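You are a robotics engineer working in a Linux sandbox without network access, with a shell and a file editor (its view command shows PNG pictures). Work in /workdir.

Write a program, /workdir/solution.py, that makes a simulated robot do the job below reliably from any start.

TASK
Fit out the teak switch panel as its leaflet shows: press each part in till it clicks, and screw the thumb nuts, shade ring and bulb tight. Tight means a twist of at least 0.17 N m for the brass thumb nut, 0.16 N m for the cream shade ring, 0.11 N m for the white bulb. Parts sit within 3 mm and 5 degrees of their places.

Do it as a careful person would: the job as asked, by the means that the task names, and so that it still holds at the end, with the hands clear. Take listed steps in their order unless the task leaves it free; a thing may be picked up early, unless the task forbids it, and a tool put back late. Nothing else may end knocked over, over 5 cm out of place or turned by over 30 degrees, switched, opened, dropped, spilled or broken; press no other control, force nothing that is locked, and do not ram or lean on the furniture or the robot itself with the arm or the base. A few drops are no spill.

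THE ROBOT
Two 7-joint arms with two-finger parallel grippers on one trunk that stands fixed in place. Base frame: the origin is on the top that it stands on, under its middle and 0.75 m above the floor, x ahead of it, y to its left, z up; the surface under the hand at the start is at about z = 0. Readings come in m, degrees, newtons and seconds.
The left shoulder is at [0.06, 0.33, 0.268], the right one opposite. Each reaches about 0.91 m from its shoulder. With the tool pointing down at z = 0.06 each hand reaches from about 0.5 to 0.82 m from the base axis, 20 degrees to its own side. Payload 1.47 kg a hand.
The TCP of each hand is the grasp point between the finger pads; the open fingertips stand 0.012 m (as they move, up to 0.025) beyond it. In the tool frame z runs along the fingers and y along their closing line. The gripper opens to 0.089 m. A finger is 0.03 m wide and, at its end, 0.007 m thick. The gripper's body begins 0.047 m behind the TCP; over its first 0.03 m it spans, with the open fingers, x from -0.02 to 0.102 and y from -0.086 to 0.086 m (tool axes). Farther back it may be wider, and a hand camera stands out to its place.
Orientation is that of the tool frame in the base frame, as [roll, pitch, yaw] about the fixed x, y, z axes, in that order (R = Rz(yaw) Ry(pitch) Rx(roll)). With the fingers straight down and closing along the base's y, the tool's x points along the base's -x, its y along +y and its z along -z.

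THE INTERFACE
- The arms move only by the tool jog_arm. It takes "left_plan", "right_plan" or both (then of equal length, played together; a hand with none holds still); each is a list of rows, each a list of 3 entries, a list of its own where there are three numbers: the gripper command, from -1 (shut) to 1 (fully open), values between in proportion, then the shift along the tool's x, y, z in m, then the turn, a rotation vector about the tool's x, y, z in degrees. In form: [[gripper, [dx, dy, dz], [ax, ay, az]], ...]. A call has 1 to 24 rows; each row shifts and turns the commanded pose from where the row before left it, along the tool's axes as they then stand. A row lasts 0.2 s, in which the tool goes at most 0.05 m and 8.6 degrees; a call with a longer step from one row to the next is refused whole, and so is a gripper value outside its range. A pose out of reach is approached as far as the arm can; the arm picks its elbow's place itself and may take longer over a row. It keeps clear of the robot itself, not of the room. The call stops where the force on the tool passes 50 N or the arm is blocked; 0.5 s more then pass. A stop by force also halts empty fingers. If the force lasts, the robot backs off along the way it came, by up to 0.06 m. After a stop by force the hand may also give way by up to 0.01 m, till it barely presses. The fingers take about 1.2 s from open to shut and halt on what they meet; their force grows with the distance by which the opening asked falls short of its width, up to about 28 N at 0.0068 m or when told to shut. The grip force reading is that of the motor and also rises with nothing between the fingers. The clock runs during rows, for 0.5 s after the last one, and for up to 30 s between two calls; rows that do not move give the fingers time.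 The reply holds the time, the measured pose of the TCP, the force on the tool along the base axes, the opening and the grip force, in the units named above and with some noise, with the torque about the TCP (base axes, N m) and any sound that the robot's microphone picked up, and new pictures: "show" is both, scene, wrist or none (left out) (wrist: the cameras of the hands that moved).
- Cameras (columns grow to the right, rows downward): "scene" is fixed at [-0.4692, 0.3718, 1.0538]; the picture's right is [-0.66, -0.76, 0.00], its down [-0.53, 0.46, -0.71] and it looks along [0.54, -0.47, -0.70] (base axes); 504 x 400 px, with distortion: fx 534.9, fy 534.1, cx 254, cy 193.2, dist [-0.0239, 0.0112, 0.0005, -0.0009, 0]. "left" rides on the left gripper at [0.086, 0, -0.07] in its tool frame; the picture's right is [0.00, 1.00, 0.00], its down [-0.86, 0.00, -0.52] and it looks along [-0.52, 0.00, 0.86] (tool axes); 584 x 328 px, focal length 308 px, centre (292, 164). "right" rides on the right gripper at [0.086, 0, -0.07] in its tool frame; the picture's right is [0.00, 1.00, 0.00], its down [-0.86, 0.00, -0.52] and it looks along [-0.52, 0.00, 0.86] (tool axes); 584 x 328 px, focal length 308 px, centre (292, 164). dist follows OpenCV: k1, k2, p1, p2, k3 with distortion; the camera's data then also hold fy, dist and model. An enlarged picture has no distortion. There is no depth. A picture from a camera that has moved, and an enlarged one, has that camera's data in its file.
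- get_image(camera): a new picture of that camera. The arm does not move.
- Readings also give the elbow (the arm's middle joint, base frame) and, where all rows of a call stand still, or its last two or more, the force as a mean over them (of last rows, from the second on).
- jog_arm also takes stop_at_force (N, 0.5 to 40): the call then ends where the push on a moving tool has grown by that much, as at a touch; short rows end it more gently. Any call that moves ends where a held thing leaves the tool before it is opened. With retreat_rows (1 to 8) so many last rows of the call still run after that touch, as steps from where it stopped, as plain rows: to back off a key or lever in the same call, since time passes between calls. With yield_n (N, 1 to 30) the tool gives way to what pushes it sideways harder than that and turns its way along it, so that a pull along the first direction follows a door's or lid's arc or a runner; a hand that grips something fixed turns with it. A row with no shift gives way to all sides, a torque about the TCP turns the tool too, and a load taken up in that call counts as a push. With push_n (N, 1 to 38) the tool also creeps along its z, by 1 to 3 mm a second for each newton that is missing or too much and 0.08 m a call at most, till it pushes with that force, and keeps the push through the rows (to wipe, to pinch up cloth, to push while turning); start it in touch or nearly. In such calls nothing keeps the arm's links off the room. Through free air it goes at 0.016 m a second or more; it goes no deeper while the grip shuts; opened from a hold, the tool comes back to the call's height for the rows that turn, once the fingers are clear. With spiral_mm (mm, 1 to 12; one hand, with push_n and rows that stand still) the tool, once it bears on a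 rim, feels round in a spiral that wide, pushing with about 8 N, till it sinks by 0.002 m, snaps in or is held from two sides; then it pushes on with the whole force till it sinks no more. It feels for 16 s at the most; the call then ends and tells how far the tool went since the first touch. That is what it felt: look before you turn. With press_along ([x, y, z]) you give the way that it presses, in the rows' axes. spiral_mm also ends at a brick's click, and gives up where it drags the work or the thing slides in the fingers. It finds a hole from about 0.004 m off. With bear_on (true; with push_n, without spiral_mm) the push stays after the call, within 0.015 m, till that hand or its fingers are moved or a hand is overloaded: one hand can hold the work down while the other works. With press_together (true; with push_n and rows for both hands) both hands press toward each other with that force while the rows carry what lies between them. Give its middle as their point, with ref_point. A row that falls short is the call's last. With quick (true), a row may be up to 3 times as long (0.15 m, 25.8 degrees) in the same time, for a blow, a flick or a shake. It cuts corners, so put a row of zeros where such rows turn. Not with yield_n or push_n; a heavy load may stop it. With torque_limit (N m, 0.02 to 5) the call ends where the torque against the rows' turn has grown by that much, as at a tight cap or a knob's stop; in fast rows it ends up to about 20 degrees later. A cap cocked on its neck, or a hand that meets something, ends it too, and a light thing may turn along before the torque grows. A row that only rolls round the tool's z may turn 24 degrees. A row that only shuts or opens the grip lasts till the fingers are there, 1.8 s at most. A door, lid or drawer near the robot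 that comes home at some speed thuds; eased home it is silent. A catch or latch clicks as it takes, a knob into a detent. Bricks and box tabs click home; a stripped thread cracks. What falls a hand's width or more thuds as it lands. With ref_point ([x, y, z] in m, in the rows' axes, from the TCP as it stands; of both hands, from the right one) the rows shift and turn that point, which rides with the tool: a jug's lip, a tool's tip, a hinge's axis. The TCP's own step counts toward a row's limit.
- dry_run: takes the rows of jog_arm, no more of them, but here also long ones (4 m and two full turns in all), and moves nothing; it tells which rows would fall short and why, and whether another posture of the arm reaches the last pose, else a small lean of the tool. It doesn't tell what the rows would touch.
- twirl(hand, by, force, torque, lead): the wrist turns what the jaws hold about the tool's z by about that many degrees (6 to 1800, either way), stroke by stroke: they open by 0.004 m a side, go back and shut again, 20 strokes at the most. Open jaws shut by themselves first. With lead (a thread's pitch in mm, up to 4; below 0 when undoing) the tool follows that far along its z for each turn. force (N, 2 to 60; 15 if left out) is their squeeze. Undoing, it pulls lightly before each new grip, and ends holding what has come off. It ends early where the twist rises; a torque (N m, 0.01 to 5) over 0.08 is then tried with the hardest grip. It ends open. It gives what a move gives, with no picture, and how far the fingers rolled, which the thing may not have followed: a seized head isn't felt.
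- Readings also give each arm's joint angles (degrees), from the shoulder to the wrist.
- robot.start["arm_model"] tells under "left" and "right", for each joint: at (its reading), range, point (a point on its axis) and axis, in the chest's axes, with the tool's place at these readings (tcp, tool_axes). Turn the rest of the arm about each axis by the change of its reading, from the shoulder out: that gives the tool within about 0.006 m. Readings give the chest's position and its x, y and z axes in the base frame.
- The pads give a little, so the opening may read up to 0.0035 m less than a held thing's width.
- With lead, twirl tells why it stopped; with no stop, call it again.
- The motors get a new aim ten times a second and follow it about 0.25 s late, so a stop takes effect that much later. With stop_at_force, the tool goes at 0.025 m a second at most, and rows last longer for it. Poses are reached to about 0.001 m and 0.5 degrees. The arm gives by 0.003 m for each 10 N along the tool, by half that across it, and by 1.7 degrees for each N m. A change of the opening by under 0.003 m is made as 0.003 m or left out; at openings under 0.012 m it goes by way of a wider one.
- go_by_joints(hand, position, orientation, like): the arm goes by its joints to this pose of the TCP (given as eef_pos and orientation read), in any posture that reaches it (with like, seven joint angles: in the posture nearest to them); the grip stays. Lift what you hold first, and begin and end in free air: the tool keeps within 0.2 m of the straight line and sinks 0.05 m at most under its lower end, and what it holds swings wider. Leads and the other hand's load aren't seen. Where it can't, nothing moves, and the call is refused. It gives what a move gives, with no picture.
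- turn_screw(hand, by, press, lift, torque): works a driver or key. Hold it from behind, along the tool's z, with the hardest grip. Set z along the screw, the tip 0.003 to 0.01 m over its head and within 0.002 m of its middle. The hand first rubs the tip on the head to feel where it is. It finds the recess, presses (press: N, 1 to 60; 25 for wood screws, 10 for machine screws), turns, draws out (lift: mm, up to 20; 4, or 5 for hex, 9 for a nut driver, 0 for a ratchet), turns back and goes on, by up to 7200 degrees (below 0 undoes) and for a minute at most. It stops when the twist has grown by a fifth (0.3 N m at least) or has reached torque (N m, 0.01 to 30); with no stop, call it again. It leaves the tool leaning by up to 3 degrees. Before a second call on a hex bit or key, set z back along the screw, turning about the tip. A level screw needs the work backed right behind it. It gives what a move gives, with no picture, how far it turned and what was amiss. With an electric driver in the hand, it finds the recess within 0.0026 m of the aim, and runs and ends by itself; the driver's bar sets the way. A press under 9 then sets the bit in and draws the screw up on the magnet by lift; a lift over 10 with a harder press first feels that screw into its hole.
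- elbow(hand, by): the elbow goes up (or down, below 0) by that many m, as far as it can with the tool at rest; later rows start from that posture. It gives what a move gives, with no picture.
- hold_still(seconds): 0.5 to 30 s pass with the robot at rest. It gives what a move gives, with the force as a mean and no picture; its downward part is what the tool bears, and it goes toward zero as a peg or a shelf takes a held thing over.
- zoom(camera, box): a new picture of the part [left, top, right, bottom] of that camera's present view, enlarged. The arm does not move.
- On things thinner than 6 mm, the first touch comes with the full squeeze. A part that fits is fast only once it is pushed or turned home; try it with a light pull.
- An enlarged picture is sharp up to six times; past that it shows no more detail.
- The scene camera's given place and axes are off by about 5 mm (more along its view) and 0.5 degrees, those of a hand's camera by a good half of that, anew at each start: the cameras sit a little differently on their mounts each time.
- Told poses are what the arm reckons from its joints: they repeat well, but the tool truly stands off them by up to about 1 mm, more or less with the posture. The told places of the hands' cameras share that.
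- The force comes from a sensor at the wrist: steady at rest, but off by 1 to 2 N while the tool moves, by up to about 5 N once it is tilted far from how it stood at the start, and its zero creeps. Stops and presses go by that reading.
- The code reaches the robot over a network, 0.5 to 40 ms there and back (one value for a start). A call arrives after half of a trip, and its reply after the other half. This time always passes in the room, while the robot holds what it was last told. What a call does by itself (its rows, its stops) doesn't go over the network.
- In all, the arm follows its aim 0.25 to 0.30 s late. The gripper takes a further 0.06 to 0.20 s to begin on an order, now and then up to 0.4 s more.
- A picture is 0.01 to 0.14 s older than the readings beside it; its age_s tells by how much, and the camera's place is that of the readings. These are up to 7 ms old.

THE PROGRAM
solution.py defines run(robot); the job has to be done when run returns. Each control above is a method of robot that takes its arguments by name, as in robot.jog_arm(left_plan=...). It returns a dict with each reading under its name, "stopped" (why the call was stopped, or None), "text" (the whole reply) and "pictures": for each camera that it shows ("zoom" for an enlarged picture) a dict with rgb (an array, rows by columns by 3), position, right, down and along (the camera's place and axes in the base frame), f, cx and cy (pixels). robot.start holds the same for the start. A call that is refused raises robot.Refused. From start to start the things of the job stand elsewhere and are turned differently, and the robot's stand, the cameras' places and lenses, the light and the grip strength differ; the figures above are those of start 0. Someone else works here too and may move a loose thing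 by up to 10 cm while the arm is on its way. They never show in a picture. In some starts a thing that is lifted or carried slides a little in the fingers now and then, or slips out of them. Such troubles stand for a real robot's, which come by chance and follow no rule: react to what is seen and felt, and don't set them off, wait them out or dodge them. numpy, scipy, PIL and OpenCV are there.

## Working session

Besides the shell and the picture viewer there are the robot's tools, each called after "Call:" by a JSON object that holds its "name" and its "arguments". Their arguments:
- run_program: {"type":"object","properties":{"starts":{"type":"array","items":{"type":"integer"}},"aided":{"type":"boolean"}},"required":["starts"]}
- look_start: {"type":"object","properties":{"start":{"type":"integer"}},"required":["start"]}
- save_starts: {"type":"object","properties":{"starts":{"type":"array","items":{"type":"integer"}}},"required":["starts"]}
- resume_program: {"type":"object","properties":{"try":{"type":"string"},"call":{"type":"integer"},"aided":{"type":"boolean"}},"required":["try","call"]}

Start 0 reads:
clock: 0.0
left_eef_pos: [0.3882, -0.0497, 0.3202]
left_orientation: [180.0, 0.0, 180.0]
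left_wrist_force: [0.0, 0.0, 0.0]
left_wrist_torque: [0.0, 0.0, 0.0]
left_finger_gap: 0.0887
left_grasp_force: 0.1
left_joint angles: [44.8, 4.4, 4.6, 96.5, -0.4, 79.0, -130.6]
left_elbow: [0.11, 0.274, 0.5561]
right_eef_pos: [0.187, -0.7102, 0.3566]
right_orientation: [-179.9, 0.0, -179.9]
right_wrist_force: [0.0, 0.0, 0.0]
right_wrist_torque: [0.0, 0.0, 0.0]
right_finger_gap: 0.0887
right_grasp_force: 0.1
right_joint angles: [-69.8, -14.8, -1.5, 111.3, -0.4, 83.4, 108.7]
right_elbow: [0.05, -0.3079, 0.5648]
chest position: [0.0001, -0.0001, 0.2681]
chest axes: [[1.0, 0.0004, 0.0], [-0.0004, 1.0, 0.0], [0.0, 0.0, 1.0]]
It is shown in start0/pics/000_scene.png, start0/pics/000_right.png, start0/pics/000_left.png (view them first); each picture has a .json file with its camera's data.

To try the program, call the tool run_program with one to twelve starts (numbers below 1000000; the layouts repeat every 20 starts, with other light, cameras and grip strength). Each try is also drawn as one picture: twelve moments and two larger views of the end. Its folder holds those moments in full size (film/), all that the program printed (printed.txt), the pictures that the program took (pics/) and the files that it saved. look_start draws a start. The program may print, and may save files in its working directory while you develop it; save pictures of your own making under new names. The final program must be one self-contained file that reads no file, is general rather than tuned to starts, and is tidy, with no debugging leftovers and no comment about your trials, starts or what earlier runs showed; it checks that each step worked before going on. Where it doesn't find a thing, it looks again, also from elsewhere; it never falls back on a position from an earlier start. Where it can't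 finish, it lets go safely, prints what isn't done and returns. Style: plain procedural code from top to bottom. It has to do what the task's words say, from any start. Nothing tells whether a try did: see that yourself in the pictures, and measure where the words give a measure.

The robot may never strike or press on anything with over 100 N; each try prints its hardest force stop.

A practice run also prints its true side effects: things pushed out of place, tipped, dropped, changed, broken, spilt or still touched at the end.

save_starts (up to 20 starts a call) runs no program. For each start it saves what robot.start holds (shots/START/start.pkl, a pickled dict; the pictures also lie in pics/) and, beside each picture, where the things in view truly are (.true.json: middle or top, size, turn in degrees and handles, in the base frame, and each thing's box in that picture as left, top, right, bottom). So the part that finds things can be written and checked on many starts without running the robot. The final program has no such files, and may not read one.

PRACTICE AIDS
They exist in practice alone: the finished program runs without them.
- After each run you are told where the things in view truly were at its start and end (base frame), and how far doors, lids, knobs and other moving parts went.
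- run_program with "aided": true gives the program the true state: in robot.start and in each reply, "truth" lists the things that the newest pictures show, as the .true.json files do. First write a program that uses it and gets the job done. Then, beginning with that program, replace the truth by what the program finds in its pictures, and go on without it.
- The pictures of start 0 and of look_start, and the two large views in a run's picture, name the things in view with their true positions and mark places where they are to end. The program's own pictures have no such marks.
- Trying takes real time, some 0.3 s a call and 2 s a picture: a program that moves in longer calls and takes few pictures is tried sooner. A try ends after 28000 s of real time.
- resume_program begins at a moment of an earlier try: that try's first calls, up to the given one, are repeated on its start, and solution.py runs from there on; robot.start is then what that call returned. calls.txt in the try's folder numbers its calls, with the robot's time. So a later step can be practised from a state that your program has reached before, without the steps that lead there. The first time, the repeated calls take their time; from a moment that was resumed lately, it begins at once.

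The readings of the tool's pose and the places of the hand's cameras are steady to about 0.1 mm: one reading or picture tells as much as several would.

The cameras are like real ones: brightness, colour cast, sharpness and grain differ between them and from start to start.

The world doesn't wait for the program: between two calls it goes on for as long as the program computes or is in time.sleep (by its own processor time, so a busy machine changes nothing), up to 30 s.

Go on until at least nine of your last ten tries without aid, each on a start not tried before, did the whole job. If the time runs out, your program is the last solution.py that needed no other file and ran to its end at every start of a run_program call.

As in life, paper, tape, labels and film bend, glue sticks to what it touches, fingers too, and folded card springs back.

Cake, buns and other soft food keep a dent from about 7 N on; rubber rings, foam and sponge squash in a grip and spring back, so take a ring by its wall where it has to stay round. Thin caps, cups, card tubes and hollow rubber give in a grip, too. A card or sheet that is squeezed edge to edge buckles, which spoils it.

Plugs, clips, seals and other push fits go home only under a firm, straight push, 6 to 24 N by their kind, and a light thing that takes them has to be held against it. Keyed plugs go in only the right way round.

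```bash
cd /workdir; ls -laR . | head -50; cat start0/pics/*.json; nproc; python3 -c "import cv2, scipy, numpy; print(cv2.__version__, scipy.__version__, numpy.__version__)"; python3 --version
```

```text
.:
total 16
drwxr-xr-x  4 agent agent 4096 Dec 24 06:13 .
drwxr-xr-x 22 root  root  4096 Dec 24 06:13 ..
drwxr-xr-x  2 agent agent 4096 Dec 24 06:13 pics
drwxr-xr-x  3 agent agent 4096 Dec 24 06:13 start0

./pics:
total 8
drwxr-xr-x 2 agent agent 4096 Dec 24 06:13 .
drwxr-xr-x 4 agent agent 4096 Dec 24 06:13 ..

./start0:
total 12
drwxr-xr-x 3 agent agent 4096 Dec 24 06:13 .
drwxr-xr-x 4 agent agent 4096 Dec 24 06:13 ..
drwxr-xr-x 2 agent agent 4096 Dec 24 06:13 pics

./start0/pics:
total 892
drwxr-xr-x 2 agent agent   4096 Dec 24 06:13 .
drwxr-xr-x 3 agent agent   4096 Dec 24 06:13 ..
-rw-r--r-- 1 agent agent    196 Jan  1  1970 000_left.json
-rw-r--r-- 1 agent agent 280508 Jan  1  1970 000_left.png
-rw-r--r-- 1 agent agent    198 Jan  1  1970 000_right.json
-rw-r--r-- 1 agent agent 277112 Jan  1  1970 000_right.png
-rw-r--r-- 1 agent agent    279 Jan  1  1970 000_scene.json
-rw-r--r-- 1 agent agent 330203 Jan  1  1970 000_scene.png
{"position": [0.3014, -0.0507, 0.391], "right": [-0.0001, 1.0, 0.0006], "down": [0.8555, -0.0003, 0.5178], "along": [0.5178, 0.0005, -0.8555], "f": 307.8, "cx": 292.0, "cy": 164.0, "age_s": 0.029}{"position": [0.1002, -0.7113, 0.4267], "right": [-0.0009, 1.0, -0.0008], "down": [0.8551, 0.0012, 0.5184], "along": [0.5184, -0.0002, -0.8551], "f": 307.8, "cx": 292.0, "cy": 164.0, "age_s": 0.021}{"position": [-0.4692, 0.3718, 1.0538], "right": [-0.6553, -0.7554, 0.0], "down": [-0.5304, 0.4601, -0.7121], "along": [0.5379, -0.4666, -0.7021], "f": 534.9, "cx": 254.0, "cy": 193.2, "fy": 534.1, "dist": [-0.0239, 0.0112, 0.0005, -0.0009, 0], "model":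 "radial", "age_s": 0.043}2
4.12.0 1.16.1 2.3.5
Python 3.13.15
```

View /workdir/start0/pics/000_scene.png

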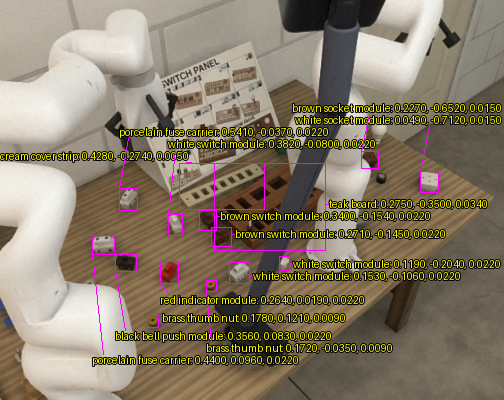

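View /workdir/start0/pics/000_right.png

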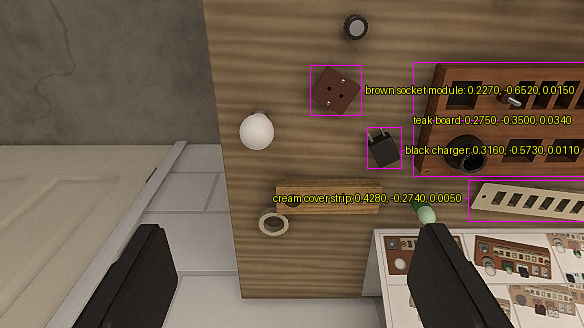

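View /workdir/start0/pics/000_left.png

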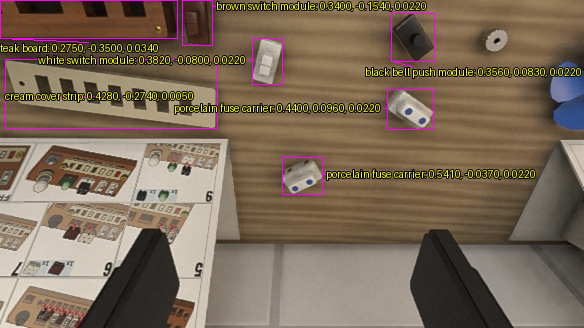

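Call:
{"name": "save_starts", "arguments": {"starts": [0,1,2,3,4,5,6,7,8,9,10,11,12,13,14,15,16,17,18,19]}}

```text
shots/0: start.pkl, pics/000_scene.true.json, pics/000_right.true.json, pics/000_left.true.json
shots/1: start.pkl, pics/000_scene.true.json, pics/000_right.true.json, pics/000_left.true.json
shots/2: start.pkl, pics/000_scene.true.json, pics/000_right.true.json, pics/000_left.true.json
shots/3: start.pkl, pics/000_scene.true.json, pics/000_right.true.json, pics/000_left.true.json
shots/4: start.pkl, pics/000_scene.true.json, pics/000_right.true.json, pics/000_left.true.json
shots/5: start.pkl, pics/000_scene.true.json, pics/000_right.true.json, pics/000_left.true.json
shots/6: start.pkl, pics/000_scene.true.json, pics/000_right.true.json, pics/000_left.true.json
shots/7: start.pkl, pics/000_scene.true.json, pics/000_right.true.json, pics/000_left.true.json
shots/8: start.pkl, pics/000_scene.true.json, pics/000_right.true.json, pics/000_left.true.json
shots/9: start.pkl, pics/000_scene.true.json, pics/000_right.true.json, pics/000_left.true.json
shots/10: start.pkl, pics/000_scene.true.json, pics/000_right.true.json, pics/000_left.true.json
shots/11: start.pkl, pics/000_scene.true.json, pics/000_right.true.json, pics/000_left.true.json
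shots/12: start.pkl, pics/000_scene.true.json, pics/000_right.true.json, pics/000_left.true.json
shots/13: start.pkl, pics/000_scene.true.json, pics/000_right.true.json, pics/000_left.true.json
shots/14: start.pkl, pics/000_scene.true.json, pics/000_right.true.json, pics/000_left.true.json
shots/15: start.pkl, pics/000_scene.true.json, pics/000_right.true.json, pics/000_left.true.json
shots/16: start.pkl, pics/000_scene.true.json, pics/000_right.true.json, pics/000_left.true.json
shots/17: start.pkl, pics/000_scene.true.json, pics/000_right.true.json, pics/000_left.true.json
shots/18: start.pkl, pics/000_scene.true.json, pics/000_right.true.json, pics/000_left.true.json
shots/19: start.pkl, pics/000_scene.true.json, pics/000_right.true.json, pics/000_left.true.json
```

Call:
{"name": "look_start", "arguments": {"start": 1}}

```text
clock: 0.0
left_eef_pos: [0.335, 0.2018, 0.3471]
left_orientation: [179.9, 0.0, 179.9]
left_wrist_force: [0.0, 0.0, 0.0]
left_wrist_torque: [0.0, 0.0, 0.0]
left_finger_gap: 0.0887
left_grasp_force: 0.0
left_joint angles: [51.9, -36.4, -18.5, 127.6, -10.9, 87.5, -142.7]
left_elbow: [-0.0092, 0.4449, 0.533]
right_eef_pos: [0.4484, -0.115, 0.264]
right_orientation: [180.0, 0.0, -180.0]
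right_wrist_force: [0.0, 0.0, 0.0]
right_wrist_torque: [0.0, 0.0, 0.0]
right_finger_gap: 0.0887
right_grasp_force: 0.0
right_joint angles: [34.1, -6.2, -4.9, 117.8, -0.6, 68.4, -150.6]
right_elbow: [0.0792, -0.322, 0.5649]
chest position: [0.0, 0.0001, 0.2679]
chest axes: [[1.0, 0.0, 0.0], [0.0, 1.0, 0.0], [0.0, 0.0, 1.0]]
pictures: runs/002_start1/pics/000_scene.png, runs/002_start1/pics/000_right.png, runs/002_start1/pics/000_left.png
```

```bash
cd /workdir; cat shots/0/pics/000_scene.true.json; echo; cat shots/0/pics/000_right.true.json; echo; ls shots/0 shots/0/pics; python3 -c "
import pickle
s=pickle.load(open('shots/0/start.pkl','rb'))
for k,v in s.items():
    if k=='pictures':
        for c,p in v.items(): print(c,{a:(b if a!='rgb' else b.shape) for a,b in p.items()})
    else: print(k,':',v)
"
```

```text
{"time_s": 0.0, "things": [{"name": "teak board", "centre": [0.275, -0.35, 0.034], "size": [0.33, 0.16, 0.068], "yaw": -90.0, "tilt": 0, "foot_top_z": [0.0, 0.068], "box": [214, 163, 325, 250]}, {"name": "cream cover strip", "centre": [0.428, -0.274, 0.005], "size": [0.25, 0.054, 0.01], "yaw": -98.0, "tilt": 0, "foot_top_z": [0.0, 0.01], "box": [179, 163, 264, 209]}, {"name": "red indicator module", "centre": [0.264, 0.019, 0.022], "size": [0.024, 0.046, 0.044], "yaw": 26.0, "tilt": 0, "foot_top_z": [0.0, 0.044], "box": [160, 261, 178, 283]}, {"name": "white switch module", "centre": [0.382, -0.08, 0.022], "size": [0.024, 0.046, 0.044], "yaw": 74.0, "tilt": 0, "foot_top_z": [0.0, 0.044], "box": [168, 214, 182, 235]}, {"name": "white switch module", "centre": [0.119, -0.204, 0.022], "size": [0.024, 0.046, 0.044], "yaw": 97.0, "tilt": 0, "foot_top_z": [0.0, 0.044], "box": [279, 256, 289, 270]}, {"name": "brown switch module", "centre": [0.34, -0.154, 0.022],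 "size": [0.024, 0.046, 0.044], "yaw": -92.0, "tilt": 0, "foot_top_z": [0.0, 0.044], "box": [199, 210, 216, 230]}, {"name": "white switch module", "centre": [0.153, -0.106, 0.022], "size": [0.024, 0.046, 0.044], "yaw": 3.0, "tilt": 0, "foot_top_z": [0.0, 0.044], "box": [229, 262, 249, 283]}, {"name": "brown switch module", "centre": [0.271, -0.145, 0.022], "size": [0.024, 0.046, 0.044], "yaw": -11.0, "tilt": 0, "foot_top_z": [0.0, 0.044], "box": [211, 227, 231, 246]}, {"name": "black bell push module", "centre": [0.356, 0.083, 0.022], "size": [0.024, 0.046, 0.044], "yaw": 132.0, "tilt": 0, "foot_top_z": [0.0, 0.044], "box": [115, 254, 136, 271]}, {"name": "brass thumb nut", "centre": [0.178, 0.121, 0.009], "size": [0.024, 0.024, 0.018], "yaw": -68.0, "tilt": 0, "foot_top_z": [0.0, 0.018], "box": [147, 315, 158, 327]}, {"name": "brass thumb nut", "centre": [0.172, -0.035, 0.009], "size": [0.024, 0.024, 0.018], "yaw": 59.0, "tilt": 0, "foot_top_z": [0.0, 0.018], "box": [206, 280, 216, 291]}, {"name": "porcelain fuse carrier", "centre": [0.541, -0.037, 0.022], "size": [0.028, 0.052, 0.044], "yaw": -150.0, "tilt": 0, "foot_top_z": [0.0, 0.045], "box": [119, 188, 137, 210]}, {"name": "porcelain fuse carrier", "centre": [0.44, 0.096, 0.022], "size": [0.028, 0.052, 0.044], "yaw": -32.0, "tilt": 0, "foot_top_z": [0.0, 0.045], "box": [92, 235, 114, 254]}, {"name": "white socket module", "centre": [0.049, -0.712, 0.015], "size": [0.052, 0.046, 0.03], "yaw": 125.0, "tilt": 0, "foot_top_z": [0.0, 0.03], "box": [420, 171, 438, 192]}, {"name": "brown socket module", "centre": [0.227, -0.652, 0.015], "size": [0.052, 0.046, 0.03], "yaw": 60.0, "tilt": 0, "foot_top_z": [0.0, 0.03], "box": [361, 151, 378, 168]}, {"name": "black charger", "centre": [0.316, -0.573, 0.011], "size": [0.036, 0.022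, 0.06], "yaw": 119.0, "tilt": 90, "foot_top_z": [0.0, 0.022]}]}
{"time_s": 0.0, "things": [{"name": "teak board", "centre": [0.275, -0.35, 0.034], "size": [0.33, 0.16, 0.068], "yaw": -90.0, "tilt": 0, "foot_top_z": [0.0, 0.068], "box": [413, 62, 584, 176]}, {"name": "cream cover strip", "centre": [0.428, -0.274, 0.005], "size": [0.25, 0.054, 0.01], "yaw": -98.0, "tilt": 0, "foot_top_z": [0.0, 0.01], "box": [468, 180, 584, 221]}, {"name": "red indicator module", "centre": [0.264, 0.019, 0.022], "size": [0.024, 0.046, 0.044], "yaw": 26.0, "tilt": 0, "foot_top_z": [0.0, 0.044]}, {"name": "white switch module", "centre": [0.382, -0.08, 0.022], "size": [0.024, 0.046, 0.044], "yaw": 74.0, "tilt": 0, "foot_top_z": [0.0, 0.044]}, {"name": "white switch module", "centre": [0.119, -0.204, 0.022], "size": [0.024, 0.046, 0.044], "yaw": 97.0, "tilt": 0, "foot_top_z": [0.0, 0.044]}, {"name": "brown switch module", "centre": [0.34, -0.154, 0.022], "size": [0.024, 0.046, 0.044], "yaw": -92.0, "tilt": 0, "foot_top_z": [0.0, 0.044]}, {"name": "white switch module", "centre": [0.153, -0.106, 0.022], "size": [0.024, 0.046, 0.044], "yaw": 3.0, "tilt": 0, "foot_top_z": [0.0, 0.044]}, {"name": "brown switch module", "centre": [0.271, -0.145, 0.022], "size": [0.024, 0.046, 0.044], "yaw": -11.0, "tilt": 0, "foot_top_z": [0.0, 0.044]}, {"name": "black bell push module", "centre": [0.356, 0.083, 0.022], "size": [0.024, 0.046, 0.044], "yaw": 132.0, "tilt": 0, "foot_top_z": [0.0, 0.044]}, {"name": "brass thumb nut", "centre": [0.178, 0.121, 0.009], "size": [0.024, 0.024, 0.018], "yaw": -68.0, "tilt": 0, "foot_top_z": [0.0, 0.018]}, {"name": "brass thumb nut", "centre": [0.172, -0.035, 0.009], "size": [0.024, 0.024, 0.018], "yaw": 59.0, "tilt": 0, "foot_top_z": [0.0, 0.018]}, {"name": "porcelain fuse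 carrier", "centre": [0.541, -0.037, 0.022], "size": [0.028, 0.052, 0.044], "yaw": -150.0, "tilt": 0, "foot_top_z": [0.0, 0.045]}, {"name": "porcelain fuse carrier", "centre": [0.44, 0.096, 0.022], "size": [0.028, 0.052, 0.044], "yaw": -32.0, "tilt": 0, "foot_top_z": [0.0, 0.045]}, {"name": "white socket module", "centre": [0.049, -0.712, 0.015], "size": [0.052, 0.046, 0.03], "yaw": 125.0, "tilt": 0, "foot_top_z": [0.0, 0.03]}, {"name": "brown socket module", "centre": [0.227, -0.652, 0.015], "size": [0.052, 0.046, 0.03], "yaw": 60.0, "tilt": 0, "foot_top_z": [0.0, 0.03], "box": [310, 65, 361, 115]}, {"name": "black charger", "centre": [0.316, -0.573, 0.011], "size": [0.036, 0.022, 0.06], "yaw": 119.0, "tilt": 90, "foot_top_z": [0.0, 0.022], "box": [367, 127, 401, 168]}]}
shots/0:
pics
start.pkl

shots/0/pics:
000_left.json
000_left.png
000_left.true.json
000_right.json
000_right.png
000_right.true.json
000_scene.json
000_scene.png
000_scene.true.json
stopped : None
text : clock: 0.0
left_eef_pos: [0.3882, -0.0497, 0.3202]
left_orientation: [180.0, 0.0, 180.0]
left_wrist_force: [0.0, 0.0, 0.0]
left_wrist_torque: [0.0, 0.0, 0.0]
left_finger_gap: 0.0887
left_grasp_force: 0.1
left_joint angles: [44.8, 4.4, 4.6, 96.5, -0.4, 79.0, -130.6]
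left_elbow: [0.11, 0.274, 0.5561]
right_eef_pos: [0.187, -0.7102, 0.3566]
right_orientation: [-179.9, 0.0, -179.9]
right_wrist_force: [0.0, 0.0, 0.0]
right_wrist_torque: [0.0, 0.0, 0.0]
right_finger_gap: 0.0887
right_grasp_force: 0.1
right_joint angles: [-69.8, -14.8, -1.5, 111.3, -0.4, 83.4, 108.7]
right_elbow: [0.05, -0.3079, 0.5648]
chest position: [0.0001, -0.0001, 0.2681]
chest axes: [[1.0, 0.0004, 0.0], [-0.0004, 1.0, 0.0], [0.0, 0.0, 1.0]]
clock : 0.0
left_eef_pos : [0.3882, -0.0497, 0.3202]
left_orientation : [180.0, 0.0, 180.0]
left_wrist_force : [0.0, 0.0, 0.0]
left_wrist_torque : [0.0, 0.0, 0.0]
left_finger_gap : 0.0887
left_grasp_force : 0.1
left_joint angles : [44.8, 4.4, 4.6, 96.5, -0.4, 79.0, -130.6]
left_elbow : [0.11, 0.274, 0.5561]
right_eef_pos : [0.187, -0.7102, 0.3566]
right_orientation : [-179.9, 0.0, -179.9]
right_wrist_force : [0.0, 0.0, 0.0]
right_wrist_torque : [0.0, 0.0, 0.0]
right_finger_gap : 0.0887
right_grasp_force : 0.1
right_joint angles : [-69.8, -14.8, -1.5, 111.3, -0.4, 83.4, 108.7]
right_elbow : [0.05, -0.3079, 0.5648]
chest position : [0.0001, -0.0001, 0.2681]
chest axes : [[1.0, 0.0004, 0.0], [-0.0004, 1.0, 0.0], [0.0, 0.0, 1.0]]
scene {'position': array([-0.4692,  0.3718,  1.0538]), 'right': array([-0.6553, -0.7554,  0.    ]), 'down': array([-0.5304,  0.4601, -0.7121]), 'along': array([ 0.5379, -0.4666, -0.7021]), 'f': 534.9, 'cx': 254.0, 'cy': 193.2, 'fy': 534.1, 'dist': array([-0.0239,  0.0112,  0.0005, -0.0009,  0.    ]), 'model': 'radial', 'age_s': 0.043, 'rgb': (400, 504, 3)}
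right {'position': array([ 0.1002, -0.7113,  0.4267]), 'right': array([-9.e-04,  1.e+00, -8.e-04]), 'down': array([0.8551, 0.0012, 0.5184]), 'along': array([ 5.184e-01, -2.000e-04, -8.551e-01]), 'f': 307.8, 'cx': 292.0, 'cy': 164.0, 'age_s': 0.021, 'rgb': (328, 584, 3)}
left {'position': array([ 0.3014, -0.0507,  0.391 ]), 'right': array([-1.e-04,  1.e+00,  6.e-04]), 'down': array([ 8.555e-01, -3.000e-04,  5.178e-01]), 'along': array([ 5.178e-01,  5.000e-04, -8.555e-01]), 'f': 307.8, 'cx': 292.0, 'cy': 164.0, 'age_s': 0.029, 'rgb': (328, 584, 3)}
arm_model : {'left': {'at': [44.8, 4.45, 4.57, 96.53, -0.35, 79.04, -130.56], 'range': [[-175.0, 175.0], [-116.0, 118.0], [-175.0, 175.0], [-3.0, 181.0], [-175.0, 175.0], [-95.0, 178.0], [-175.0, 175.0]], 'point': [[0.06, 0.33, 0.0], [0.06, 0.33, 0.0], [0.0761, 0.314, 0.2922], [0.1102, 0.2742, 0.2881], [0.3389, 0.008, 0.299], [0.3389, 0.008, 0.299], [0.3883, -0.0498, 0.202]], 'axis': [[0.0, 0.0, -1.0], [0.7046, 0.7096, 0.0], [-0.055, 0.0547, -0.997], [0.7588, 0.6513, -0.0062], [-0.6386, 0.7457, 0.1902], [0.7596, 0.6504, -0.0001], [0.0001, 0.0, 1.0]], 'slides': [False, False, False, False, False, False, False], 'tcp': [0.3883, -0.0498, 0.0522], 'tool_axes': [[-1.0, -0.0003, 0.0001], [-0.0003, 1.0, 0.0], [-0.0001, 0.0, -1.0]]}, 'right': {'at': [-69.8, -14.85, -1.51, 111.33, -0.39, 83.44, 108.72], 'range': [[-175.0, 175.0], [-116.0, 118.0], [-175.0, 175.0], [-3.0, 181.0], [-175.0, 175.0], [-95.0, 178.0], [-175.0, 175.0]], 'point': [[0.06, -0.33, 0.0], [0.06, -0.33, 0.0], [0.0341, -0.2595, 0.2833], [0.0503, -0.3076, 0.2967], [0.1622, -0.6383, 0.335], [0.1622, -0.6383, 0.335], [0.1867, -0.7103, 0.2381]], 'axis': [[0.0, 0.0, 1.0], [0.9385, 0.3453, 0.0], [-0.0885, 0.2405, 0.9666], [0.947, 0.3213, 0.0068], [0.3199, -0.9407, -0.113], [0.9467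, 0.322, 0.0], [0.0004, -0.0012, -1.0]], 'slides': [False, False, False, False, False, False, False], 'tcp': [0.1868, -0.7105, 0.0883], 'tool_axes': [[-1.0, -0.0011, -0.0004], [-0.0011, 1.0, -0.0012], [0.0004, -0.0012, -1.0]]}}
```

```bash
cd /workdir; mkdir -p tmp; python3 -c "
from PIL import Image
for g in range(2):
    im=Image.new('RGB',(504*4,400*3))
    for i in range(10):
        s=g*10+i
        im.paste(Image.open(f'shots/{s}/pics/000_scene.png'),(504*(i%4),400*(i//4)))
    im.save(f'tmp/scenes{g}.png')
"
```

```text
(no output)
```

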